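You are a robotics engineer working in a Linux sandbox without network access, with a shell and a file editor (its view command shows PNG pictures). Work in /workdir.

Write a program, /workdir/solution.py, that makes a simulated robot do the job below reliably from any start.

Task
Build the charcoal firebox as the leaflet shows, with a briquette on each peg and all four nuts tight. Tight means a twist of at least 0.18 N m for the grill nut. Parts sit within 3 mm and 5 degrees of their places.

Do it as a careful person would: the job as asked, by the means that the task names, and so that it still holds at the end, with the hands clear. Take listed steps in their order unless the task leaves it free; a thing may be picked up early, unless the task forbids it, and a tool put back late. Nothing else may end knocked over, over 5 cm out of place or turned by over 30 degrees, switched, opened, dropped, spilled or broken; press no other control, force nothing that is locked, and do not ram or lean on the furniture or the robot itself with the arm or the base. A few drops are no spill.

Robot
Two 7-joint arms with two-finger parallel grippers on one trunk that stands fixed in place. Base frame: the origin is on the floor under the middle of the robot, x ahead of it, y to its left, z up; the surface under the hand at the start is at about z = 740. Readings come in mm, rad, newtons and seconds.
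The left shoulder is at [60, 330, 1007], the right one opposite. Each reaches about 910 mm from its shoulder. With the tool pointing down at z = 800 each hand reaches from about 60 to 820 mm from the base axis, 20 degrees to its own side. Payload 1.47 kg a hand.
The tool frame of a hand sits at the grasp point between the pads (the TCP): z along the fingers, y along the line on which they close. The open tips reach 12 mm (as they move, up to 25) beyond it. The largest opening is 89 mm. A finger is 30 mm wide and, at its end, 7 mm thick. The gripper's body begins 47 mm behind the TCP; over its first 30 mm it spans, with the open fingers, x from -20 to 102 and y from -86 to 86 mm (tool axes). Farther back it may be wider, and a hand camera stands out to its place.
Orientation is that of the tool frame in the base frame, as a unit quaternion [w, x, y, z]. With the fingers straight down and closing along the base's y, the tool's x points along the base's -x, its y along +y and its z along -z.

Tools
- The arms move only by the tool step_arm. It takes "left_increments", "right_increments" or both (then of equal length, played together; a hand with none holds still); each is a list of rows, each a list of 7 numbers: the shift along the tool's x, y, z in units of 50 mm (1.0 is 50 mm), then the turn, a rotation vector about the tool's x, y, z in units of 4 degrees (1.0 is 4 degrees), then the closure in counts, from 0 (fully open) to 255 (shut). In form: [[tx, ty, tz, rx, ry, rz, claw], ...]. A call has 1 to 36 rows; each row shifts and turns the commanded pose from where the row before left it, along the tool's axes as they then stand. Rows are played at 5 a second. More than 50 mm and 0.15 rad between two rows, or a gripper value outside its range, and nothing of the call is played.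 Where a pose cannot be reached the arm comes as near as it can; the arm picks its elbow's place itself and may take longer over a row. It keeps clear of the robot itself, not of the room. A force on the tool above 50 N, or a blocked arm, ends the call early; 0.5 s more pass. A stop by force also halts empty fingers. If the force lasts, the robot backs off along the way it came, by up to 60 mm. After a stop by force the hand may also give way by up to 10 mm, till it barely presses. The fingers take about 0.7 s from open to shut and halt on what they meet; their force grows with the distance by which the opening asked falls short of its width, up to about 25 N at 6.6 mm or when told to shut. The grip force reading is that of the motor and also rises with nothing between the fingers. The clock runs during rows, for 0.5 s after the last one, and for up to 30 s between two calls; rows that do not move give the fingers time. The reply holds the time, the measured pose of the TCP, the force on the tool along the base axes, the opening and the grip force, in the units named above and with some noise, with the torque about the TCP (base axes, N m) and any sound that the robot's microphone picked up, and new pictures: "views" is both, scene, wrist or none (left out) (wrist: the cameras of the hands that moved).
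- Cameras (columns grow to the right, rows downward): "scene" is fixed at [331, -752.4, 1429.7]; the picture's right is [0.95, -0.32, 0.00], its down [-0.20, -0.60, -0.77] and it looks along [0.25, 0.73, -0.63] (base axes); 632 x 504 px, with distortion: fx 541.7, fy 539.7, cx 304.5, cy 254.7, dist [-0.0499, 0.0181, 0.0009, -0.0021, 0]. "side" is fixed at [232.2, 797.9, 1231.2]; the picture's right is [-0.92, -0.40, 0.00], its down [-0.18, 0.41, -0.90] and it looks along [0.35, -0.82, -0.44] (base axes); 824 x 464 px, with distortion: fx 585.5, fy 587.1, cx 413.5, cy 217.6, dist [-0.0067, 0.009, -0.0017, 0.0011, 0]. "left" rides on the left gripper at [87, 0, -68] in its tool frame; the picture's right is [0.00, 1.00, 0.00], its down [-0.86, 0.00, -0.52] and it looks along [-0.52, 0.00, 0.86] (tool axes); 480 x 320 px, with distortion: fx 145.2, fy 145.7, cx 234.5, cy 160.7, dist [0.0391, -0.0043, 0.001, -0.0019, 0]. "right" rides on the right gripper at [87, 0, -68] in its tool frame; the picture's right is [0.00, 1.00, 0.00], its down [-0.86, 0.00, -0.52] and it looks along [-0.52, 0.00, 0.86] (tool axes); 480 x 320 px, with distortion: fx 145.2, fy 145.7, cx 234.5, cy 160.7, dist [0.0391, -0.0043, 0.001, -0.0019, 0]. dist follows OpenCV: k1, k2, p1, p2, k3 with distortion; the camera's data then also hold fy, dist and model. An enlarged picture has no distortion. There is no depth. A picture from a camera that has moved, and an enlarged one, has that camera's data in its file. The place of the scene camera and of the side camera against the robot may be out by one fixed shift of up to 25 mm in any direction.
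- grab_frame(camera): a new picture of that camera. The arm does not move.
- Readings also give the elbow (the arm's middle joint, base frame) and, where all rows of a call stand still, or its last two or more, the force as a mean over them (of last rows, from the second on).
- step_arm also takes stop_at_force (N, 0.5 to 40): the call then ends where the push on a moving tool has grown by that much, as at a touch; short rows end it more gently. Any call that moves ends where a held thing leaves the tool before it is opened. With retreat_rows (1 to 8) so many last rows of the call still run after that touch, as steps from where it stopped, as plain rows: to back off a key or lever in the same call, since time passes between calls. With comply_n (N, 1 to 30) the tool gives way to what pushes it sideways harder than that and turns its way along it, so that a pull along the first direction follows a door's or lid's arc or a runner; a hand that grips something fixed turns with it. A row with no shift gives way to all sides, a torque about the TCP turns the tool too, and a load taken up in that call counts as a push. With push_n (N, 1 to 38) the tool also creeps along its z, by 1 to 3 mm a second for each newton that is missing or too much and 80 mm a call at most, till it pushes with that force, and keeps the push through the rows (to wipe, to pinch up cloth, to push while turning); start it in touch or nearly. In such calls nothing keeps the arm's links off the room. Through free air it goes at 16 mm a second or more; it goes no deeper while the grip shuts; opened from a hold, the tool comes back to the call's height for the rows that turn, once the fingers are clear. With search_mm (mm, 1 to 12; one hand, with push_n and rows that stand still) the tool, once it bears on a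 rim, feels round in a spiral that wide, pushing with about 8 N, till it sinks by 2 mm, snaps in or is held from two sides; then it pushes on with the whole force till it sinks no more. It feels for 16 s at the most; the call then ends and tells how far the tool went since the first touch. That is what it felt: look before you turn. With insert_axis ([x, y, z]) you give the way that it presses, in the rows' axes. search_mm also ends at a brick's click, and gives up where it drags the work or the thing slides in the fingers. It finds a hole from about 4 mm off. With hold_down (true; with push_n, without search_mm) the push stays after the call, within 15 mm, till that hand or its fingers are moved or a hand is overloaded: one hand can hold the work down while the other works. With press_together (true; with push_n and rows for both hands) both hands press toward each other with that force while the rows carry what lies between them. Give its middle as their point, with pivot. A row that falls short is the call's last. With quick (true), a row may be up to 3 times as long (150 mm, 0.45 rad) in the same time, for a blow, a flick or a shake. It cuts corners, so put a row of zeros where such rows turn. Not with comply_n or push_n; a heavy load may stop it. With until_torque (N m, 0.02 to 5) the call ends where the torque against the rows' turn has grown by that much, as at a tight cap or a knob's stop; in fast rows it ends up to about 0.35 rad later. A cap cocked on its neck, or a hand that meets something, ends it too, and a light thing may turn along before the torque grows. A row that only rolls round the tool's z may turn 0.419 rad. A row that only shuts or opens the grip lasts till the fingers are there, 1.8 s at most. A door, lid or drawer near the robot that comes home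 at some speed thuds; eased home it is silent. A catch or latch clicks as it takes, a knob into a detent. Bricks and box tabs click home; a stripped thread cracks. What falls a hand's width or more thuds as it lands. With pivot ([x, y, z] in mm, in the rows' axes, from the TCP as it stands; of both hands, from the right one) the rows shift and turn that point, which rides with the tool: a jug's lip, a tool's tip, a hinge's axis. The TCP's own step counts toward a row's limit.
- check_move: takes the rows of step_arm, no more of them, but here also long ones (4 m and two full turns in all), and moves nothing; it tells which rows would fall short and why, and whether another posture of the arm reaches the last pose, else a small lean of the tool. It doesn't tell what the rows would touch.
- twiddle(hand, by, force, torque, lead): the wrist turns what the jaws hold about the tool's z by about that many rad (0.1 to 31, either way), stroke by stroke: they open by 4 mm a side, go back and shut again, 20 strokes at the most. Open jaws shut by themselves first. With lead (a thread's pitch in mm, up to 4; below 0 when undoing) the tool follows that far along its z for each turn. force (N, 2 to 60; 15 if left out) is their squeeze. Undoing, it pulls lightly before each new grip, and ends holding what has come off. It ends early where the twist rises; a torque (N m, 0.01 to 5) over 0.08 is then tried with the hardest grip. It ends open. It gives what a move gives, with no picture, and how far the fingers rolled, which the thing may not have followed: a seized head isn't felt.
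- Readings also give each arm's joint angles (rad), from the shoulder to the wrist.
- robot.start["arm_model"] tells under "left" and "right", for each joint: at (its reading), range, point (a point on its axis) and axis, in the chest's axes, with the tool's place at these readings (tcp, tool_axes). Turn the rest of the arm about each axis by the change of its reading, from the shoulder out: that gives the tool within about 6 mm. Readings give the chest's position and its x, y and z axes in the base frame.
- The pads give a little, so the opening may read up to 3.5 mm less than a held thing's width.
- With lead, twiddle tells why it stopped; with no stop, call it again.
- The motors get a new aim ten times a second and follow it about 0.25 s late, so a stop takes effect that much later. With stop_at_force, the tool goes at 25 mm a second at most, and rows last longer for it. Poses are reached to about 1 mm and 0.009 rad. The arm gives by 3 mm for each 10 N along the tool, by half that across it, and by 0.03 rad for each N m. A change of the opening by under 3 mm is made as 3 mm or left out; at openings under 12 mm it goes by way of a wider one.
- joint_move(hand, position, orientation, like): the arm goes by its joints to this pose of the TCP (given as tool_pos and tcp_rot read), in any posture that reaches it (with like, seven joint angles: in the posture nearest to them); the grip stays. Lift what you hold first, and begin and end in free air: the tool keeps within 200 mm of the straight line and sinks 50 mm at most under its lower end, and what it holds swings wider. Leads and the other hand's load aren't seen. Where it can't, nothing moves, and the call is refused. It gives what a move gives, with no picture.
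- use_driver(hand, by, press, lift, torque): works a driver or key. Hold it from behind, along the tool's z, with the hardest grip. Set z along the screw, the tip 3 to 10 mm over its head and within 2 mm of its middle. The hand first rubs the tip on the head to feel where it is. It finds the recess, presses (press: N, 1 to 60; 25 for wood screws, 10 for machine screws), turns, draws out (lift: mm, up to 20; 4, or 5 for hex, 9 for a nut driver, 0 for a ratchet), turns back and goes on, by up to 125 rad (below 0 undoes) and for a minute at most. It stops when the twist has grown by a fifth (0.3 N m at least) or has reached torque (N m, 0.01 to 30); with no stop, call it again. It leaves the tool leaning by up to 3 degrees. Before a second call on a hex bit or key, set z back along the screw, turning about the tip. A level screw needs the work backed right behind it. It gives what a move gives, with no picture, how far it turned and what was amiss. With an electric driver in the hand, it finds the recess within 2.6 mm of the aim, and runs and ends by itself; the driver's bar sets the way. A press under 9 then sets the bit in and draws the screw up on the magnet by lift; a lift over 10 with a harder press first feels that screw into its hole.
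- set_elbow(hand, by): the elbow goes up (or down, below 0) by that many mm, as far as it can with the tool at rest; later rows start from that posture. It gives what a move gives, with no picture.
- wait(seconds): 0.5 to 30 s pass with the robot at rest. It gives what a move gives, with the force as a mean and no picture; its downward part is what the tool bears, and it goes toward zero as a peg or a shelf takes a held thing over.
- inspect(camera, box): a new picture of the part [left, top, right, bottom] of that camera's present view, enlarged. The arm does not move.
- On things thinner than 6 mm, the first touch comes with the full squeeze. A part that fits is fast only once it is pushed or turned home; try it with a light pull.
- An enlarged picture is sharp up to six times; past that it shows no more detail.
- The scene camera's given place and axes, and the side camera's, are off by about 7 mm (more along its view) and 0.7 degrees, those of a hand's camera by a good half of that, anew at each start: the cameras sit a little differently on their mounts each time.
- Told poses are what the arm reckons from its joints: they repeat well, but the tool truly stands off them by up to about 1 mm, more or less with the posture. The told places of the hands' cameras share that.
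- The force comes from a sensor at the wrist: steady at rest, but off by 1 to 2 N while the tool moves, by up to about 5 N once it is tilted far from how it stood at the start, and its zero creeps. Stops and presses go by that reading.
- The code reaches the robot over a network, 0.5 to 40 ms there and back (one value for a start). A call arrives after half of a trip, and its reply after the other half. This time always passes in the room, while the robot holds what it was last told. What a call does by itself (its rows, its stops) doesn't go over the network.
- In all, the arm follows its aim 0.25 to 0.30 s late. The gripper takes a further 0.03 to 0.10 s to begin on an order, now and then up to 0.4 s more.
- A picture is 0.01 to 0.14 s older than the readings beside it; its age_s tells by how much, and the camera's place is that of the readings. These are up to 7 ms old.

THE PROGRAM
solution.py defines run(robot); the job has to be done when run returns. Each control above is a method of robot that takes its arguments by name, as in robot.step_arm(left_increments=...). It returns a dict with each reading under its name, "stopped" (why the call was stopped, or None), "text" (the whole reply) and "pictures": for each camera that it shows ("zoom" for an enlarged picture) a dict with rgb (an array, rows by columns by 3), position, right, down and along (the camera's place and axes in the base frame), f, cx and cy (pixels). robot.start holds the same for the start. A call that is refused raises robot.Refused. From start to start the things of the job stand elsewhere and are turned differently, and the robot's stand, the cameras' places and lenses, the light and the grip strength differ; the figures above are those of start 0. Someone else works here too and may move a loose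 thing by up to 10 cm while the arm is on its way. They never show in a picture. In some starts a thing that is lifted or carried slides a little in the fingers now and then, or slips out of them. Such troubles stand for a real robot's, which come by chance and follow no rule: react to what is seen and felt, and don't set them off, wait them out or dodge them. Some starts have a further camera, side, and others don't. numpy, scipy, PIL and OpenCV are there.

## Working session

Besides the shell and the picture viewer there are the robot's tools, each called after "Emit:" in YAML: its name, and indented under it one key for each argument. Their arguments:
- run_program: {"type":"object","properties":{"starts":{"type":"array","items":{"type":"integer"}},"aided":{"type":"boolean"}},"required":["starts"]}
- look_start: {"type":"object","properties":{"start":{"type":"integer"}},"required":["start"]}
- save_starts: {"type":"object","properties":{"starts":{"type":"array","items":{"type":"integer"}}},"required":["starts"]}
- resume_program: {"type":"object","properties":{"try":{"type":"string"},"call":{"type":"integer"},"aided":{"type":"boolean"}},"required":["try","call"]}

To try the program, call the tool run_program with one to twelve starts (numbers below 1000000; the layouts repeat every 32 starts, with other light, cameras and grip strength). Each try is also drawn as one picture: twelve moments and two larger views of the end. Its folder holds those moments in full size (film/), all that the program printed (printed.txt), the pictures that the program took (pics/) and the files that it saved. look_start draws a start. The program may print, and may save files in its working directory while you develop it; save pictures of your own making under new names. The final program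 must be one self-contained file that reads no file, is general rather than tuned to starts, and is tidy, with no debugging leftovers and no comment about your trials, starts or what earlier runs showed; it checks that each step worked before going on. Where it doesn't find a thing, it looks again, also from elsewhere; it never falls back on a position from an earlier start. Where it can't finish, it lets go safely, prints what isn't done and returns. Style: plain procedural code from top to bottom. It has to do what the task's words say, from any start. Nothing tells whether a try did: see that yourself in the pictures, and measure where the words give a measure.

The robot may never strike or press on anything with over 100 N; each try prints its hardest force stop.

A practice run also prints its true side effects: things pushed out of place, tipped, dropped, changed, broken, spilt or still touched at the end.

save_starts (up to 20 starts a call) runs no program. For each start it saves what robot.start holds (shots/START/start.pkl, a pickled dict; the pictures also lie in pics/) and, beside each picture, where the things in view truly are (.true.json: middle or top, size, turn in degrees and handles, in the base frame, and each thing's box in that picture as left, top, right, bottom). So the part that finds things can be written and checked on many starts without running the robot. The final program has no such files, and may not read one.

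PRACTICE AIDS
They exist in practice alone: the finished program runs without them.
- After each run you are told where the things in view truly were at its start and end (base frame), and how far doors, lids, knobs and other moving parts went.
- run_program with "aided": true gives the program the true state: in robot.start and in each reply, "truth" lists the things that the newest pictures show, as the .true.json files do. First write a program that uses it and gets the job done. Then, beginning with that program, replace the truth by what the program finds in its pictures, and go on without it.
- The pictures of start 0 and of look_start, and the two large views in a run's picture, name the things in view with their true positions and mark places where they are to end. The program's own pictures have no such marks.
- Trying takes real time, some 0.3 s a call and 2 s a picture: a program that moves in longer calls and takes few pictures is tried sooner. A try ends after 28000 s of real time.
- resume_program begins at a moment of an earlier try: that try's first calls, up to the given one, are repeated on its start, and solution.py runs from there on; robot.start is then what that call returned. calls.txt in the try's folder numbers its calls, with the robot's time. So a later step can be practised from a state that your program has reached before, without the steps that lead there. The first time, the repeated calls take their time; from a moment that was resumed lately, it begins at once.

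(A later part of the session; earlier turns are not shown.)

```bash
cd /workdir && cat src/10_* src/20_* src/30_*
```

```text
# ---------------------------------------------------------------- geometry

UP = np.array([0.0, 0.0, 1.0])


def vec(*v):
    return np.array(v, float)


def unit(v):
    return v / np.linalg.norm(v, axis=-1, keepdims=True)


def turn(rotvec):
    return Rotation.from_rotvec(rotvec).as_matrix()


def rotvec(R):
    return Rotation.from_matrix(R).as_rotvec()


def rot_x(deg):
    return turn(vec(math.radians(deg), 0, 0))


def rot_y(deg):
    return turn(vec(0, math.radians(deg), 0))


def rot_z(deg):
    return turn(vec(0, 0, math.radians(deg)))


def frame(p=(0, 0, 0), R=None):
    """A pose as a 4 x 4 matrix."""
    T = np.eye(4)
    T[:3, 3] = p
    if R is not None:
        T[:3, :3] = R
    return T


def inverse(T):
    return frame(-T[:3, :3].T @ T[:3, 3], T[:3, :3].T)


def apply(T, points):
    return np.asarray(points, float) @ T[:3, :3].T + T[:3, 3]


def shifted(T, by):
    return frame(T[:3, 3] + by, T[:3, :3])


def heading(v):
    return math.degrees(math.atan2(v[1], v[0]))


def wrap(deg, period=360.0):
    return (deg + period / 2) % period - period / 2


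def angle_between(a, b):
    return math.degrees(math.atan2(np.linalg.norm(np.cross(a, b)), a @ b))


def swing(a, b):
    """The shortest rotation vector that takes direction a to direction b."""
    axis = np.cross(a, b)
    size = np.linalg.norm(axis)
    return axis / size * math.atan2(size, a @ b) if size > 1e-9 else np.zeros(3)


def gap(A, B):
    """The distance (mm) and the angle (degrees) between two poses."""
    return (np.linalg.norm(A[:3, 3] - B[:3, 3]),
            math.degrees(np.linalg.norm(rotvec(A[:3, :3].T @ B[:3, :3]))))


# ---------------------------------------------------------------- shapes
# A shape is a list of edges (ends, the normals of the two faces that meet there, and whether it
# shows only as an outline) and a list of convex solids (planes and corners) that hide edges.

def rect(x0, x1, y0, y1):
    return vec([x0, y0], [x1, y0], [x1, y1], [x0, y1])


def square(half, x=0.0, y=0.0):
    return rect(x - half, x + half, y - half, y + half)


def polygon(radius, sides=16, x=0.0, y=0.0, phase=0.0):
    a = np.radians(phase + np.arange(sides) * 360 / sides)
    return np.c_[x + radius * np.cos(a), y + radius * np.sin(a)]


def loop(outline, z, normal=UP):
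    """A closed line on a flat face, such as the mouth of a hole."""
    points = np.c_[outline, np.full(len(outline), z)]
    return [(a, b, normal, normal, False) for a, b in zip(points, np.roll(points, -1, 0))], []


def stroke(a, b, normal):
    """A straight line on a flat face."""
    return [(vec(*a), vec(*b), vec(*normal), vec(*normal), False)], []


def prism(outline, z0, z1, edges="tsb", solid=True):
    """An upright convex prism; edges names those to look for: top, sides, bottom."""
    n = len(outline)
    low, high = np.c_[outline, np.full(n, z0)], np.c_[outline, np.full(n, z1)]
    out = unit(np.cross(np.roll(low, -1, 0) - low, UP))
    lines = []
    for i in range(n):
        if "t" in edges:
            lines.append((high[i], high[(i + 1) % n], UP, out[i], False))
        if "b" in edges:
            lines.append((low[i], low[(i + 1) % n], -UP, out[i], False))
        if "s" in edges:
            lines.append((low[i], high[i], out[i - 1], out[i], n > 8))
    planes = np.r_[np.c_[out, -np.sum(out * low, 1)], [[0, 0, 1, -z1], [0, 0, -1, z0]]]
    return lines, [(planes, np.r_[low, high])] if solid else []


def placed(shape, T):
    R = T[:3, :3]
    lines = [(apply(T, a), apply(T, b), R @ m, R @ n, smooth) for a, b, m, n, smooth in shape[0]]
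    return lines, placed_solids(shape[1], T)


def placed_solids(solids, T):
    back = inverse(T)
    return [(planes @ back, apply(T, corners)) for planes, corners in solids]


def plate(outline, y0, y1, edges="tsb"):
    """A prism whose outline lies in the x-z plane."""
    return placed(prism(outline, -y1, -y0, edges), frame(R=rot_x(90)))


def joined(*shapes):
    return [e for s in shapes for e in s[0]], [b for s in shapes for b in s[1]]


def fourfold(*shapes):
    return joined(*[placed(joined(*shapes), frame(R=rot_z(a))) for a in (0, 90, 180, 270)])


def twofold(*shapes):
    return joined(*shapes, placed(joined(*shapes), frame(R=rot_z(180))))


def edge_points(lines, spacing):
    """One row for each point along the edges: place, direction, both normals, outline only."""
    rows = []
    for a, b, m, n, smooth in lines:
        count = max(1, round(np.linalg.norm(b - a) / spacing))
        rows += [np.r_[a + (b - a) * (i + 0.5) / count, unit(b - a), m, n, smooth] for i in range(count)]
    return np.array(rows).reshape(-1, 13)


def stacked(solids):
    """All planes of the solids in one array, and where those of each solid begin."""
    return (np.concatenate([planes for planes, _ in solids]),
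            np.cumsum([0] + [len(planes) for planes, _ in solids[:-1]]))


def corners_of(solids):
    return np.concatenate([corners for _, corners in solids])


def cloud_of(solids, spacing):
    """Points along all edges of the solids."""
    points = []
    for _, corners in solids:
        low, high = np.split(corners, 2)
        for a, b in zip(np.r_[low, high, low], np.r_[np.roll(low, 1, 0), np.roll(high, 1, 0), high]):
            points.append(np.linspace(a, b, math.ceil(np.linalg.norm(b - a) / spacing), endpoint=False))
    return np.concatenate(points)


def distances(points, solids):
    """How far each point lies outside the nearest solid (below 0: inside)."""
    planes, starts = stacked(solids)
    return np.maximum.reduceat(points @ planes[:, :3].T + planes[:, 3], starts, 1).min(1)


def hidden(points, eye, solids):
    """Which points lie behind one of the solids, seen from the eye."""
    if not solids or not len(points):
        return np.zeros(len(points), bool)
    planes, starts = stacked(solids)
    start = points @ planes[:, :3].T + planes[:, 3] + 0.15
    slope = planes[:, :3] @ eye + planes[:, 3] + 0.15 - start
    cross = -start / np.where(np.abs(slope) < 1e-9, 1e-9, slope)
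    enter = np.maximum.reduceat(np.where(slope < -1e-9, cross, 0), starts, 1).clip(0)
    leave = np.minimum.reduceat(np.where(slope < -1e-9, 1, cross), starts, 1).clip(None, 1)
    return (enter < leave).any(1)


# ---------------------------------------------------------------- the parts
# Each part's own frame has z up as it is built in, its origin under its middle, its front to -y.

TABLE = 740.0
HALF_TURN = [frame(R=rot_z(a)) for a in (0, 180)]
QUARTER_TURNS = [frame(R=rot_z(a)) for a in (0, 90, 180, 270)]
SIXTH_TURNS = [frame(R=rot_z(a)) @ over for over in (frame(), frame((0, 0, 40), rot_y(180)))
               for a in range(0, 360, 60)]
ANY_TURN = [frame(R=rot_z(a)) for a in range(0, 360, 15)]


def kind(*shapes, colour=None, alike=(frame(),), spacing=2.0):
    lines, solids = joined(*shapes)
    corners = corners_of(solids)
    middle = (corners.min(0) + corners.max(0)) / 2
    return {"edges": edge_points(lines, spacing), "solids": solids, "corners": corners, "middle": middle,
            "cloud": cloud_of(solids, 2 * spacing), "shape": (lines, solids),
            "radius": np.linalg.norm(corners - middle, axis=1).max(), "colour": colour, "alike": alike}


def chamfered(half, height, cut):
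    return vec([cut - half, 0], [half - cut, 0], [half, cut], [half, height], [-half, height], [-half, cut])


def round_bar(y):
    return placed(prism(polygon(2.6, 12), -57, 57, "s"), frame((0, y, 2.5), rot_y(90)))


def vent(x, z):
    return placed(joined(loop(polygon(4.2, 12, x, z), 1), loop(polygon(4.2, 12, x, z), -1, -UP)),
                  frame(R=rot_x(90)))


def rail(side):
    return joined(prism(rect(*sorted((27.8 * side, 36 * side)), -6, -4), 2, 48, "ts"),
                  prism(rect(*sorted((32.7 * side, 36 * side)), -4, -1), 2, 48, "t"))


def pegs(half, edges):
    """The two pairs of pegs that keep a plate upright."""
    return twofold(*[prism(rect(x - 3.5, x + 3.5, 1.45, 8.95), 0, 16, edges) for x in (-half, half)])


SHEET = plate(chamfered(55.5, 88, 1.5), -1, 1)
POST_SLOTS = [frame((105, y, 10)) for y in (-55, 7, 69, 131)]
PANEL_SLOTS = [frame((-45, y, 8)) for y in (-10, 38, 86, 134)]
SLOTS = {"post": POST_SLOTS, "front panel": PANEL_SLOTS[:1], "side panel": PANEL_SLOTS[1:]}
KINDS = {
    "hearth": kind(prism(square(75), 17.5, 26), prism(square(75), 0, 17.5, ""),
                   loop(square(49.6), 26), loop(square(49.6), 30), loop(square(47.3), 30),
                   fourfold(prism(rect(47.3, 49.6, -49.6, 49.6), 26, 30, ""), loop(square(7, 60, 60), 26)),
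                   colour="dark", alike=QUARTER_TURNS, spacing=3.0),
    "ash pan": kind(prism(square(45), 0, 16, solid=False), loop(square(43), 16), loop(square(43), 2),
                    prism(square(45), 0, 2, ""), fourfold(prism(rect(43, 45, -45, 45), 0, 16, "")),
                    colour="light", alike=QUARTER_TURNS, spacing=3.0),
    "grate": kind(prism(square(45), 7, 11), loop(polygon(4.8, 12), 11),
                  fourfold(prism(polygon(4, 10, 25, 25), 11, 37, "s"), prism(square(3, 39, 39), 0, 7, ""),
                           loop(polygon(3.8, 10, 16, 0), 11), loop(polygon(3.8, 10, 30, 0), 11)),
                  colour="dark", alike=QUARTER_TURNS, spacing=2.5),
    "briquette": kind(prism(polygon(19, 6, phase=90), 0, 40), loop(polygon(5.7, 6, phase=90), 40),
                      loop(polygon(5.7, 6, phase=90), 0, -UP), colour="dark", alike=SIXTH_TURNS),
    "post": kind(prism(square(9), 14, 104, "sb"), prism(square(5), 0, 14, "sb"),
                 prism(polygon(3, 10), 104, 120, "s"), loop(polygon(2, 8), 120),
                 fourfold(loop(rect(3.35, 9, 3.35, 9), 104), stroke((9, 1.5, 14), (9, 1.5, 100), (1, 0, 0)),
                          stroke((9, -1.5, 14), (9, -1.5, 100), (1, 0, 0))),
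                 colour="steel", alike=QUARTER_TURNS, spacing=2.5),
    "side panel": kind(SHEET, colour="light", alike=HALF_TURN, spacing=2.5),
    "front panel": kind(SHEET, rail(-1), rail(1), prism(rect(-36, 36, -6, -1), 2, 6),
                        *[vent(x, z) for x in (-18, -6, 6, 18) for z in (18, 30)], colour="red", spacing=2.5),
    "slide": kind(plate(chamfered(32, 50, 2), -1, 1), prism(rect(-7, 7, -17, -1), 36, 50), colour="yellow"),
    "grill": kind(fourfold(prism(polygon(11.2, 16, 60, 60), 0, 4.4, "tb"), loop(polygon(5, 12, 60, 60), 4.4),
                           prism(rect(57.1, 62.9, -49, 49), 0, 4.4, "tb")),
                  *[round_bar(y) for y in (-38, -19, 0, 19, 38)], colour="light", alike=HALF_TURN, spacing=4.0),
    "nut": kind(prism(polygon(12.8, 24), 4, 14), prism(polygon(8.1, 12), 0, 4, "sb"), loop(polygon(3.6, 12), 14),
                loop(polygon(4.2, 12), 0, -UP), colour="steel", alike=ANY_TURN, spacing=1.7),
    "rack": kind(prism(rect(-135, 135, -150, 150), 0, 8, "t"),
                 *[placed(prism(square(14), -2, 14, "t"), slot) for slot in POST_SLOTS],
                 *[placed(pegs(51, "t"), slot) for slot in PANEL_SLOTS], spacing=4.0),
    "slide's stand": kind(pegs(27.5, "tsb"), spacing=1.8),
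    "board": kind(prism(rect(-145, 145, -150, 150), 0, 8, "t"),
                  *[prism(rect(x - 5, x + 5, -20, 140), 8, 20, "t") for x in (-88, -22)], spacing=4.0),
}

THREAD = 6.0   # how far a nut that is set on its stud has to be screwed down
CORNERS = [(60, 60), (-60, 60), (60, -60), (-60, -60)]
STEPS = ([("ash pan", frame((0, 0, 26))), ("grate", frame((0, 0, 35)))]
         + [("briquette", frame((x * 25 / 60, y * 25 / 60, 46))) for x, y in CORNERS]
         + [("post", frame((x, y, 12))) for x, y in CORNERS]
         + [("side panel", frame(R=rot_z(a)) @ frame((0, -60, 26))) for a in (180, 90, 270)]
         + [("front panel", frame((0, -60, 26))), ("slide", frame((0, -62.5, 32))), ("grill", frame((0, 0, 116)))]
         + [("nut", frame((x, y, 120.4 + THREAD))) for x, y in CORNERS])

THINGS = []    # all that is known to stand on the table


def thing(name, pose):
    return {"name": name, "pose": pose, **KINDS[name]}


def centre(part):
    return apply(part["pose"], part["middle"])


def corners(part):
    return apply(part["pose"], part["corners"])


def named(name):
    return [part for part in THINGS if part["name"] == name]


def hearth():
    return named("hearth")[0]


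def built():
    return [part for part in THINGS if "place" in part]


def loose(*names):
    return [part for part in THINGS if part["name"] in names and "place" not in part]


def forget(part):
    THINGS[:] = without(THINGS, part)


def solids_of(parts):
    return [solid for part in parts for solid in placed_solids(part["solids"], part["pose"])]


def without(parts, *left_out):
    return [part for part in parts if not any(part is other for other in left_out)]


def nearest_alike(part, pose):
    """Of the poses in which the part looks as it does at this pose, the one nearest to its own."""
    return min((pose @ S for S in part["alike"]), key=lambda T: gap(T, part["pose"])[1])


def misfit(part, pose):
    """How far (mm, degrees) the part is from sitting at this pose."""
    middle = frame(part["middle"])
    return gap(part["pose"] @ middle, nearest_alike(part, pose) @ middle)


def firebox(left_out=()):
    """The hearth and what is built on it, as one thing."""
    parts = without(built(), *left_out)
    shapes = [hearth()["shape"]] + [placed(part["shape"], part["sits"]) for part in parts]
    return {"name": "firebox", "pose": hearth()["pose"], "members": [hearth()] + parts, **kind(*shapes, spacing=3.0)}


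def follow_hearth():
    """What is built goes where the hearth goes."""
    for part in built():
        part["pose"] = hearth()["pose"] @ part["sits"]
```

```bash
cd /workdir && cat src/00_* src/40_* src/45_* src/50_*
```

```text
"""Builds the charcoal firebox in the leaflet's order. Lengths are in mm, angles in degrees.

Every part is found by fitting a model of its edges to pictures of the hand cameras, is measured
again in the fingers just before it goes in, and is looked at once more after it is let go.
"""
import itertools
import math

import cv2
import numpy as np
from scipy.linalg import block_diag
from scipy.spatial.transform import Rotation

# ---------------------------------------------------------------- arms

HANDS = ("left", "right")
OTHER = {"left": "right", "right": "left"}
DOWN = np.diag([-1.0, 1.0, -1.0])
WRIST_BACK, WRIST_OFFSET, ARM_LENGTH = 247.0, 76.0, 648.8
FULL_OPENING = 88.8
OUT_OF_REACH = "out of reach"

PALM = joined(plate(vec([-39, -160], [39, -160], [25, -47], [-25, -47]), -52, 52, ""),
              prism(rect(-58, -30, -16, 16), -121, -81, ""), prism(polygon(50, 8), -300, -160, ""),
              plate(vec([30, -126], [42, -126], [113, -86], [100, -64], [72, -77]), -16, 16, ""))

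LINK = {}      # the robot and its shoulders
READING = {}   # the newest readings
CLAW = {}      # the closure last asked of each hand
HELD = {}      # the part in each hand; its "grip" is its pose in the tool's frame


class Trouble(Exception):
    """A step did not go as it should."""


class Lost(Trouble):
    """A part is not where it was taken to be; raised with what happened and with the part."""


def command(name, **arguments):
    try:
        reply = getattr(LINK["robot"], name)(**arguments)
    except LINK["robot"].Refused as refusal:
        raise Trouble(f"a call was refused: {refusal}") from None
    READING.update({key: value for key, value in reply.items() if key != "pictures"})
    for hand, part in HELD.items():
        part["pose"] = tool(hand) @ part["grip"]
    return reply


def tool(hand):
    w, x, y, z = READING[hand + "_tcp_rot"]
    return frame(READING[hand + "_tool_pos"], Rotation.from_quat([x, y, z, w]).as_matrix())


def opening(hand):
    return READING[hand + "_gripper_width"]


def force(hand):
    return vec(*READING[hand + "_wrist_force"])


def holding(hand):
    width = HELD[hand]["width"]
    return opening(hand) > max(width - 7, 0.45 * width)


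def check_load(hand):
    if hand in HELD and not holding(hand):
        part = HELD.pop(hand)
        raise Lost(f"the {part['name']} slipped out of the fingers", part)


def downward(yaw):
    """The tool pointing down; at yaw 0 its camera is on the robot's side."""
    return rot_z(yaw) @ DOWN


def tip_reach(width):
    """How far the fingertips stand beyond the TCP at this opening."""
    return math.sqrt(55 ** 2 - (width / 2 - 9) ** 2) - 30


def gripper(width):
    """The hand at this opening as solids in the tool's frame, the four of the fingers first."""
    half, tip = width / 2, tip_reach(width)
    knuckle = 50 + 0.8 * half
    pad = plate(vec([-16, tip - 38], [16, tip - 38], [16, tip - 2], [14, tip], [-14, tip], [-16, tip - 2]),
                half, half + 7, "")
    link = vec([half, tip - 38], [0.6 * half, -55], [0.6 * half, -82], [knuckle, -82],
               [knuckle, tip - 56 - 0.4 * half], [half + 16, tip - 39])
    return joined(twofold(pad, prism(rect(-9, 9, half + 1, half + 13), tip - 45, tip - 10, "")),
                  twofold(placed(plate(link, -15, 15, ""), frame(R=rot_z(90)))), PALM)[1]


def screen(width):
    """What of the hand may hide things in a picture, with a little to spare."""
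    return [(planes - (0, 0, 0, 0.6), corners) for planes, corners in gripper(width)[:-1]]


def wrist(hand, T):
    return T[:3, 3] - WRIST_BACK * T[:3, 2] - LINK[hand]


def spare_reach(hand, T):
    """How much farther the arm could stretch at this pose."""
    w = wrist(hand, T)
    along = w @ T[:3, 2]
    return ARM_LENGTH - math.hypot(along, math.sqrt(max(w @ w - along ** 2, 0)) - WRIST_OFFSET)


def within_reach(hand, T, spare=4.0):
    """The pose, drawn toward the shoulder as far as the arm needs."""
    for _ in range(4):
        short = spare - spare_reach(hand, T)
        if short > 0:
            T = shifted(T, -short * unit(wrist(hand, T) * [1, 1, 0]))
    return T


def lean_and_roll(hand, T):
    """The tool's lean from the vertical, and the last joint's angle counted from its stop."""
    lean = swing(-UP, T[:3, 2])
    yaw = heading((turn(-lean) @ T[:3, :3] @ DOWN)[:, 0])
    return lean, (yaw - heading(wrist(hand, T))) % 360


def can_reach(hand, T, spare=6.0):
    return spare_reach(hand, T) >= spare and 25 < lean_and_roll(hand, T)[1] < 335


def line(hand, A, B, step=45.0):
    """Poses along a straight line, turning the way that keeps the last joint off its stop."""
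    (lean_a, roll_a), (lean_b, roll_b) = lean_and_roll(hand, A), lean_and_roll(hand, B)
    if gap(tool(hand), A)[1] < 5:
        joint = 180 + math.degrees(READING[hand + "_joint angles"][6]) * (1 if hand == "left" else -1)
        roll_a = joint + wrap(roll_a - joint)
    yaw_a, yaw_b = roll_a + heading(wrist(hand, A)), roll_b + heading(wrist(hand, B))
    if gap(A, B)[1] < 15:
        yaw_b = yaw_a + wrap(yaw_b - yaw_a)
    angle = math.hypot(yaw_b - yaw_a, math.degrees(np.linalg.norm(lean_b - lean_a)))
    count = max(1, math.ceil(gap(A, B)[0] / step), math.ceil(angle / 7.8))
    return [within_reach(hand, frame(A[:3, 3] + s * (B[:3, 3] - A[:3, 3]),
                                     turn(lean_a + s * (lean_b - lean_a))
                                     @ downward(yaw_a + s * (yaw_b - yaw_a))), 2.0)
            for s in np.arange(1, count + 1) / count]


def rows_along(start, poses, claw):
    rows = []
    for T in poses:
        distance, angle = gap(start, T)
        parts = max(1, math.ceil(distance / 49), math.ceil(angle / 8.5))
        shift, twist = (T[:3, 3] - start[:3, 3]) / parts, rotvec(start[:3, :3].T @ T[:3, :3]) / parts
        for k in range(parts):
            R = start[:3, :3] @ turn(k * twist)
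            rows.append([*map(float, R.T @ shift / 50), *map(float, np.degrees(twist) / 4), claw])
        start = T
    return rows


def still(hand, count=1):
    return [[0.0] * 6 + [CLAW[hand]] for _ in range(count)]


def play(paths, **options):
    """Takes one hand or both through lists of poses; returns why that was stopped, or None."""
    rows = {hand: rows_along(tool(hand), poses, CLAW[hand]) for hand, poses in paths.items()}
    length = max(len(r) for r in rows.values())
    rows = {hand: r + still(hand, length - len(r)) for hand, r in rows.items()}
    for first in range(0, length, 36):
        reply = command("step_arm", **{h + "_increments": r[first:first + 36] for h, r in rows.items()},
                        **options)
        if reply["stopped"] or OUT_OF_REACH in reply["text"]:
            return reply["stopped"] or OUT_OF_REACH
    return None


# ---------------------------------------------------------------- free paths

AMPLE = 30.0
ELBOW_UP = [0.0, -0.7, 0.0, 2.5, 0.0, 1.35, 0.0]   # the joints of a parked arm, roughly


def surroundings(parts):
    """The parts, made ready for clearance()."""
    return [(centre(part), part["radius"], apply(part["pose"], part["cloud"]), solids_of([part])) for part in parts]


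def clearance(T, moving, around):
    """The least gap between the solids that ride with pose T and the table or the things around."""
    corners, back = apply(T, corners_of(moving)), inverse(T)
    low, high = corners.min(0) - AMPLE, corners.max(0) + AMPLE
    least = min(AMPLE, corners[:, 2].min() - TABLE)
    for middle, radius, cloud, solids in around:
        if np.linalg.norm(middle - middle.clip(low, high)) < radius:
            cloud = cloud[((cloud > low) & (cloud < high)).all(1)]
            least = min(least, distances(corners, solids).min(), distances(apply(back, cloud), moving).min(initial=AMPLE))
    return least


def hand_as_thing(T, width, spare=0.0):
    solids = [(planes - (0, 0, 0, spare), corners) for planes, corners in gripper(width)]
    return {"name": "hand", "pose": T, **kind(([], solids), spacing=8.0)}


def obstacles(hand):
    """All that this hand has to keep clear of on its way, the other arm last."""
    other = OTHER[hand]
    begin = LINK[other] + wrist(other, tool(other))
    along = READING[other + "_elbow"] - begin
    forearm = {"name": "hand", "pose": frame(begin, turn(swing(UP, along))),
               **kind(prism(polygon(80, 8), -60, np.linalg.norm(along), ""), spacing=12.0)}
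    return without(THINGS, HELD.get(hand)) + [hand_as_thing(tool(other), opening(other), 15.0), forearm]


def riding(hand):
    """The hand and what it holds, as solids in the tool's frame."""
    load = placed_solids(HELD[hand]["solids"], HELD[hand]["grip"]) if hand in HELD else []
    return gripper(opening(hand)) + load


def route(hand, goal):
    """Poses from here to the goal that touch nothing, straight or over the top; None if there are none."""
    start, moving, around = tool(hand), riding(hand), surroundings(obstacles(hand))
    if clearance(goal, moving, around[-2:]) < min(20.0, clearance(goal, moving, [])):
        return None
    scant = min(15.0, clearance(start, moving, around) - 1, clearance(goal, moving, around) - 1)
    for room, height in itertools.product((AMPLE - 1, 15.0, scant), (0, 830, 870, 910, 950, 990, 1030, 1080)):
        up, over = [within_reach(hand, shifted(T, UP * max(0, height - T[2, 3]))) for T in (start, goal)]
        legs = [(A, B, least) for A, B, least in ((start, up, scant), (up, over, room), (over, goal, scant))
                if max(gap(A, B)) > 0.01]
        if all(clearance(T, moving, around) >= least for A, B, least in legs for T in [A] + line(hand, A, B, 20.0)):
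            return [T for A, B, _ in legs for T in line(hand, A, B)] + [goal]
    return None


def parking(hand):
    side = 1 if hand == "left" else -1
    return frame((330, 400 * side, 1010), downward(180 - 20 * side))


def raise_elbow(hand, afresh):
    """Keeps the elbow over the line from shoulder to wrist, where no joint is near its end."""
    if abs(READING[hand + "_joint angles"][2]) > 0.7:
        command("set_elbow", hand=hand, by=300.0)
        say("elbow", hand, READING[hand + "_joint angles"])
    if afresh or abs(READING[hand + "_joint angles"][2]) > 1.3:
        T = parking(hand)
        play({hand: route(hand, T) or [tool(hand)]})
        if tool(hand)[2, 3] > T[2, 3] - 50:
            command("joint_move", hand=hand, position=T[:3, 3].tolist(), like=ELBOW_UP,
                    orientation=np.roll(Rotation.from_matrix(T[:3, :3]).as_quat(), 1).tolist())
            say("reposture", hand, READING[hand + "_joint angles"])


def travel(goals, exactly=True):
    """Takes one hand or both to their goals through free air."""
    for afresh in (False, True):
        for hand in goals:
            raise_elbow(hand, afresh)
        paths = {hand: route(hand, goal) for hand, goal in goals.items()}
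        if None in paths.values():
            for hand in set(HANDS) - set(goals):
                play({hand: route(hand, parking(hand)) or [tool(hand)]})
            paths = {hand: route(hand, goal) for hand, goal in goals.items()}
        if None in paths.values():
            raise Trouble("a hand has no free way")
        stopped = play(paths)
        for hand in HANDS:
            check_load(hand)
        if stopped != OUT_OF_REACH:
            break
    if stopped not in (None, OUT_OF_REACH):
        raise Trouble(f"a hand was stopped on its way ({stopped})")
    for hand, goal in goals.items():
        if max(gap(tool(hand), goal)) > 3:
            say("off goal", hand, fmt(goal @ frame(R=DOWN)), fmt(tool(hand) @ frame(R=DOWN)), READING[hand + "_joint angles"])
        if exactly and max(gap(tool(hand), goal)) > 8:
            raise Trouble(f"the {hand} hand fell short of its goal")


def direction(azimuth, slant):
    return rot_z(azimuth) @ rot_y(slant) @ UP


def viewpoint(hand, target, wanted, distance, facing=None, avoid=(), seen_through=()):
    """A free pose from which the hand's camera sees the target from near the wanted direction, or None."""
    sight = rot_y(-16) @ UP
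    facing = tool(hand) if facing is None else facing
    moving, around = riding(hand), surroundings(obstacles(hand) + list(avoid))
    blockers = solids_of([p for p in without(THINGS, *seen_through) if np.linalg.norm(centre(p) - target) > p["radius"]])
    blockers += placed_solids(gripper(opening(OTHER[hand])), tool(OTHER[hand]))
    ways = [wanted] + [direction(a, s) for s in (15, 30, 45, 58) for a in range(0, 360, 20)]
    choices = []
    for way, yaw, farther in itertools.product(ways, range(0, 360, 30), (1, 1.3)):
        R = turn(swing(downward(yaw) @ sight, -way)) @ downward(yaw)
        T = frame(target + way * distance * farther - R @ CAMERA[:3, 3], R)
        lean = angle_between(R[:, 2], -UP)
        if lean < 50:
            choices.append((angle_between(way, wanted) + 0.15 * gap(T, facing)[1] + 0.2 * lean + 30 * farther, T))
    for _, T in sorted(choices, key=lambda choice: choice[0]):
        if can_reach(hand, T, 15) and np.hypot(*wrist(hand, T)[:2]) > 200 \
                and not hidden(target[None], apply(T, CAMERA[:3, 3]), blockers)[0] \
                and clearance(T, moving, around) >= 25 and route(hand, T):
            return T
    return None


# ---------------------------------------------------------------- pictures

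CAMERA = frame((87, 0, -68), np.array([[0, -0.8572, -0.515], [1, 0, 0], [0, -0.515, 0.8572]]))
MOUNT = {hand: frame() for hand in HANDS}   # how each camera truly sits, against its told place


def photo(hand, box):
    picture = dict(command("inspect", camera=hand, box=[int(round(b)) for b in box])["pictures"]["zoom"])
    axes = Rotation.from_matrix(np.c_[picture["right"], picture["down"], picture["along"]]).as_matrix()
    picture.update(hand=hand, told=frame(picture["position"], axes), shift=np.zeros(3),
                   hands=[s for h in HANDS for s in placed_solids(screen(opening(h)), tool(h))])
    return developed(picture)


def developed(picture):
    picture["soft"] = cv2.GaussianBlur(np.sqrt(picture["rgb"].astype(np.float32) / 255), (0, 0), 0.8)
    picture["maps"] = {}
    return picture


def photo_of(hand, points, margin=12.0):
    """An enlarged picture that just holds these points."""
    lens = LINK["lenses"][hand]
    seen = apply(inverse(tool(hand) @ CAMERA @ MOUNT[hand]), points)
    depth = seen[:, 2:].clip(20)
    slopes, pad = seen[:, :2] / depth, margin / depth
    size = vec(480, 320)
    low = ((slopes - pad).min(0) * lens["f"] + (lens["cx"], lens["cy"])).clip(0, size)
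    high = ((slopes + pad).max(0) * lens["f"] + (lens["cx"], lens["cy"])).clip(0, size)
    half = size / 2 * np.clip(((high - low) / size).max(), 1 / 6, 1)
    middle = ((low + high) / 2).clip(half, size - half)
    return photo(hand, [*(middle - half), *(middle + half)])


def camera(picture):
    return shifted(picture["told"] @ MOUNT[picture["hand"]], picture["shift"])


def pixels(picture, seen):
    """Where points, given in the camera's frame, show in the picture."""
    return seen[..., :2] / seen[..., 2:].clip(1) * picture["f"] + (picture["cx"], picture["cy"])


def project(picture, points):
    return pixels(picture, apply(inverse(camera(picture)), points))


def inside(picture, uv, border=3):
    height, width = picture["rgb"].shape[:2]
    return (uv[..., 0] > border) & (uv[..., 0] < width - 1 - border) & \
           (uv[..., 1] > border) & (uv[..., 1] < height - 1 - border)


def in_the_way(eye, part, others):
    """Those of the others that may hide some of the part."""
    ray = centre(part) - eye
    near = []
    for other in others:
        share = np.clip((centre(other) - eye) @ ray / (ray @ ray), 0, 1)
        if np.linalg.norm(eye + share * ray - centre(other)) < other["radius"] + share * part["radius"]:
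            near.append(other)
    return near


def visible_edges(part, picture, blockers, every=1):
    """The points of the part's edges that the picture shows, and the edges' directions there."""
    T, edges, eye = part["pose"], part["edges"], camera(picture)[:3, 3]
    own_eye = apply(inverse(T), eye)
    rays = unit(own_eye - edges[:, :3])
    facing = np.sum(edges[:, 6:9] * rays, 1) > 0, np.sum(edges[:, 9:12] * rays, 1) > 0
    shown = np.where(edges[:, 12] > 0, facing[0] ^ facing[1], facing[0] | facing[1])
    edges = edges[shown & (np.abs(np.sum(edges[:, 3:6] * rays, 1)) < 0.985)][::every]
    edges = edges[inside(picture, project(picture, apply(T, edges[:, :3])))]
    edges = edges[~hidden(edges[:, :3], own_eye, part["solids"])]
    points = apply(T, edges[:, :3])
    return edges[~hidden(points + 2.5 * unit(eye - points), eye, blockers)]


def blockers_of(part, picture, parts=()):
    others = without(THINGS, part, *parts, *part.get("members", ())) + without(parts, part)
    return picture["hands"] + solids_of(in_the_way(camera(picture)[:3, 3], part, others))


def outline(part, picture, edges):
    """Edge points in the camera's frame, their pixels, and the pixel directions across the edges."""
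    T = inverse(camera(picture)) @ part["pose"]
    seen = apply(T, edges[:, :3])
    uv = pixels(picture, seen)
    along = unit(pixels(picture, apply(T, edges[:, :3] + 0.1 * edges[:, 3:6])) - uv)
    return seen, uv, along[:, ::-1] * (-1, 1)


def grain(picture, seen):
    """By how much a close view widens the search for edges."""
    return max(1.0, picture["f"] / seen[:, 2].mean() / 2.5)


def nearest_edges(picture, uv, across, reach):
    """How far (pixels) the likeliest edge lies from each point, and how much it counts."""
    steps = np.linspace(-2.5 * reach, 2.5 * reach, max(15, int(5 * reach) | 1))
    contrast = 0
    for aside, sign in itertools.product((-2, 0, 2), (-1, 1)):
        at = (uv + aside * across[:, ::-1] * (1, -1))[:, None] + (steps[:, None] + 0.7 * sign) * across[:, None]
        contrast += sign / 3 * cv2.remap(picture["soft"], at.astype(np.float32), None, cv2.INTER_LINEAR,
                                         borderMode=cv2.BORDER_REPLICATE)
    size = np.linalg.norm(contrast, axis=2)
    before, here, after = size[:, :-2], size[:, 1:-1], size[:, 2:]
    worth = (here >= before) * (here > after) * (here > 0.008) * here / (here + 0.03) \
        * np.exp(-0.5 * (steps[1:-1] / reach) ** 2)
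    best = np.arange(len(uv)), worth.argmax(1)
    fine = 0.5 * (before - after)[best] / np.minimum((before - 2 * here + after)[best], -1e-9)
    return steps[1:-1][best[1]] + fine.clip(-1, 1) * (steps[1] - steps[0]), worth[best]


def doubt(shift, twist, axes=np.eye(3)):
    """The weight of a guessed pose that may be out by so many mm and degrees along these axes."""
    weight = np.zeros((6, 6))
    weight[:3, :3] = axes @ np.diag(np.broadcast_to(shift, 3) ** -2.0) @ axes.T
    weight[3:, 3:] = axes @ np.diag(np.radians(np.broadcast_to(twist, 3)) ** -2.0) @ axes.T
    return weight


def fit(parts, doubts, pictures, reaches=(4, 2.5, 1.5, 1, 1), astray=0.5, mounts=False):
    """Moves the parts till their edges lie on those in the pictures.

    Each camera may stand off its told place by about astray mm; with mounts, the way that the
    cameras sit on the hands is fitted too.
    """
    first_shift, first_mount = 6 * len(parts), 6 * len(parts) + 3 * len(pictures)
    prior = block_diag(*doubts, *[np.eye(3) / s ** 2 for s in np.broadcast_to(astray, len(pictures))],
                       *[doubt(8, 0.8) if mounts else doubt(1e-4, 1e-4)] * 2)
    moved = np.zeros(len(prior))
    for picture in pictures:
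        picture["shift"] = np.zeros(3)
    for reach in reaches:
        slopes, misses, worths = [np.zeros((0, len(prior)))], [np.zeros(0)], [np.zeros(0)]
        for (i, part), (k, picture) in itertools.product(enumerate(parts), enumerate(pictures)):
            edges = visible_edges(part, picture, blockers_of(part, picture, parts))
            if len(edges) < 6:
                continue
            seen, uv, across = outline(part, picture, edges)
            scale = grain(picture, seen)
            miss, worth = nearest_edges(picture, uv, across, reach * scale)
            pull = np.c_[across, -np.sum(across * seen[:, :2], 1) / seen[:, 2]] * picture["f"] / seen[:, 2:]
            push = pull @ camera(picture)[:3, :3].T
            mount = first_mount + 6 * HANDS.index(picture["hand"])
            slope = np.zeros((len(edges), len(prior)))
            slope[:, 6 * i:6 * i + 6] = np.c_[push, np.cross(apply(part["pose"], edges[:, :3]) - centre(part), push)]
            slope[:, first_shift + 3 * k:first_shift + 3 * k + 3] = -push
            slope[:, mount:mount + 6] = -np.c_[pull, np.cross(seen, pull)]
            slopes.append(slope / scale)
            misses.append(miss / scale)
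            worths.append(worth)
        slope, miss, worth = np.concatenate(slopes), np.concatenate(misses), np.concatenate(worths)
        step = np.zeros(len(prior))
        for _ in range(6):
            left = miss - slope @ step
            weight = worth / (1 + (2 * left / reach) ** 2) / reach
            step += np.linalg.solve(slope.T @ (slope * weight[:, None]) + prior,
                                    slope.T @ (weight * left) - prior @ (moved + step))
        moved += step
        for i, part in enumerate(parts):
            R, pivot = turn(step[6 * i + 3:6 * i + 6]), centre(part)
            part["pose"] = frame(pivot + step[6 * i:6 * i + 3] - R @ pivot, R) @ part["pose"]
        for k, picture in enumerate(pictures):
            picture["shift"] = moved[first_shift + 3 * k:first_shift + 3 * k + 3].copy()
        for hand, change in zip(HANDS, step[first_mount:].reshape(2, 6)):
            MOUNT[hand] = MOUNT[hand] @ frame(change[:3], turn(change[3:]))


def edge_worths(part, picture, edges):
    """How clearly the picture shows an edge at each of these points of the part."""
    if not len(edges):
        return np.zeros(0)
    seen, uv, across = outline(part, picture, edges)
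    return nearest_edges(picture, uv, across, grain(picture, seen))[1]


def support(part, pictures):
    """How well the pictures bear out the part's pose, from 0 to 1."""
    worths = [edge_worths(part, p, visible_edges(part, p, blockers_of(part, p))) for p in pictures]
    return np.concatenate([np.zeros(10)] + worths).mean()


def is_there(part, pictures):
    """Whether the part's edges show, and better than those of the firebox that it would hide."""
    worths = [np.full(10, 0.42)]
    for whole, picture in itertools.product([firebox([part]) for _ in named("hearth")], pictures):
        edges = visible_edges(whole, picture, blockers_of(dict(whole, members=whole["members"] + [part]), picture))
        covered = hidden(apply(whole["pose"], edges[:, :3]), camera(picture)[:3, 3], solids_of([part]))
        worths.append(edge_worths(whole, picture, edges[covered]))
    say("there", part["name"], round(support(part, pictures), 2), round(np.concatenate(worths).mean(), 2))
    return support(part, pictures) > max(0.27, np.concatenate(worths).mean())


def edge_map(picture, slack):
    """For eight directions, how strong an edge runs within slack pixels of each pixel."""
    if slack not in picture["maps"]:
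        du, dv = (cv2.Sobel(picture["soft"], -1, *order, scale=0.18) for order in ((1, 0), (0, 1)))
        whole = np.sum(du * du + dv * dv, 2) + 1e-9
        layers = []
        for a in np.arange(8) * np.pi / 8:
            share = np.sum((du * math.cos(a) + dv * math.sin(a)) ** 2, 2) / whole
            layer = (np.sqrt(whole) / (np.sqrt(whole) + 0.04) * share ** 4).astype(np.float32)
            layer = cv2.dilate(layer, cv2.getStructuringElement(cv2.MORPH_ELLIPSE, (2 * slack + 1,) * 2))
            layers.append(cv2.GaussianBlur(layer, (0, 0), 0.5 * slack + 0.3))
        picture["maps"][slack] = np.array(layers)
    return picture["maps"][slack]


def cells(points):
    return np.round((points[..., :2] + (0, 800)) / 2).astype(np.int32).clip(0, 799)


def relief(level):
    """The height of what is known to stand at each spot, in cells of 2 mm."""
    heights = np.full((800, 800), level, np.float32)
    solids = solids_of([part for part in THINGS if part["name"] in KINDS])
    for _, points in sorted(solids, key=lambda solid: solid[1][:, 2].max()):
        cv2.fillConvexPoly(heights, cv2.convexHull(cells(points)[:, ::-1].copy()), max(level, points[:, 2].max()))
    return heights


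def landing(part, shifts, heights):
    """These level shifts of the part, each with the rise or fall that sets it down on the relief."""
    points = apply(part["pose"], part["cloud"][::1 + len(part["cloud"]) // 200])
    points = np.r_[points, [min(corners(part), key=lambda corner: corner[2])]]
    inward = (centre(part) - points) * (1, 1, 0)
    at = cells(points + 4 * inward / np.linalg.norm(inward, axis=1, keepdims=True).clip(4) + shifts[:, None])
    return np.c_[shifts[:, :2], (heights[at[..., 0], at[..., 1]] - points[:, 2]).max(1)]


def best_poses(part, poses, shifts, pictures, step, keep=3, most=90, heights=None):
    """Tries each pose with each shift against the pictures' edges; returns the best ones."""
    blockers = [blockers_of(dict(part, pose=poses[0]), picture) for picture in pictures]
    found = []
    for pose in poses:
        trial = dict(part, pose=pose)
        moves = shifts if heights is None else landing(trial, shifts, heights)
        total, count = np.zeros(len(moves)), np.full(len(moves), 15.0)
        for picture, in_front in zip(pictures, blockers):
            edges = visible_edges(trial, picture, in_front, 1 + len(part["edges"]) // (2 * most))
            if len(edges) < 4:
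                continue
            seen, _, across = outline(trial, picture, edges)
            layer = np.round(np.arctan2(across[:, 1], across[:, 0]) * 8 / np.pi).astype(int) % 8
            maps = edge_map(picture, int(np.clip(round(0.5 * step * picture["f"] / seen[:, 2].mean()), 1, 8)))
            uv = pixels(picture, seen + (moves @ camera(picture)[:3, :3])[:, None])
            shown = inside(picture, uv)
            at = np.round(uv * shown[..., None]).astype(int)
            total += np.sum(maps[layer, at[..., 1], at[..., 0]] * shown, 1)
            count += shown.sum(1)
        best = np.argmax(total / count)
        found.append((total[best] / count[best], shifted(pose, moves[best])))
    return [pose for _, pose in sorted(found, key=lambda pair: -pair[0])[:keep]]


def grid(step, *halves, axes=np.eye(3)):
    """Shifts on a grid that reaches so far to either side along each axis."""
    ranges = [np.arange(-(half // step), half // step + 1) * step for half in halves]
    return np.stack(np.meshgrid(*ranges), -1).reshape(-1, 3) @ axes.T


def refine(part, weight, poses, pictures, astray=0.5, reaches=(2.5, 1.5, 1, 1)):
    """Fits the part from its pose and from these others, and keeps the fit that is borne out best."""
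    trials = []
    for rank, pose in enumerate([part["pose"]] + poses):
        part["pose"] = pose
        fit([part], [weight], pictures, reaches, astray)
        trials.append((support(part, pictures), rank, part["pose"]))
    part["support"], _, part["pose"] = max(trials, key=lambda trial: trial[0] + 0.04 * (trial[1] == 0))
    say("refine", part["name"], [(round(float(t[0]), 2), round(float(gap(t[2], trials[0][2])[0]), 1)) for t in trials])
    return part["support"]
```

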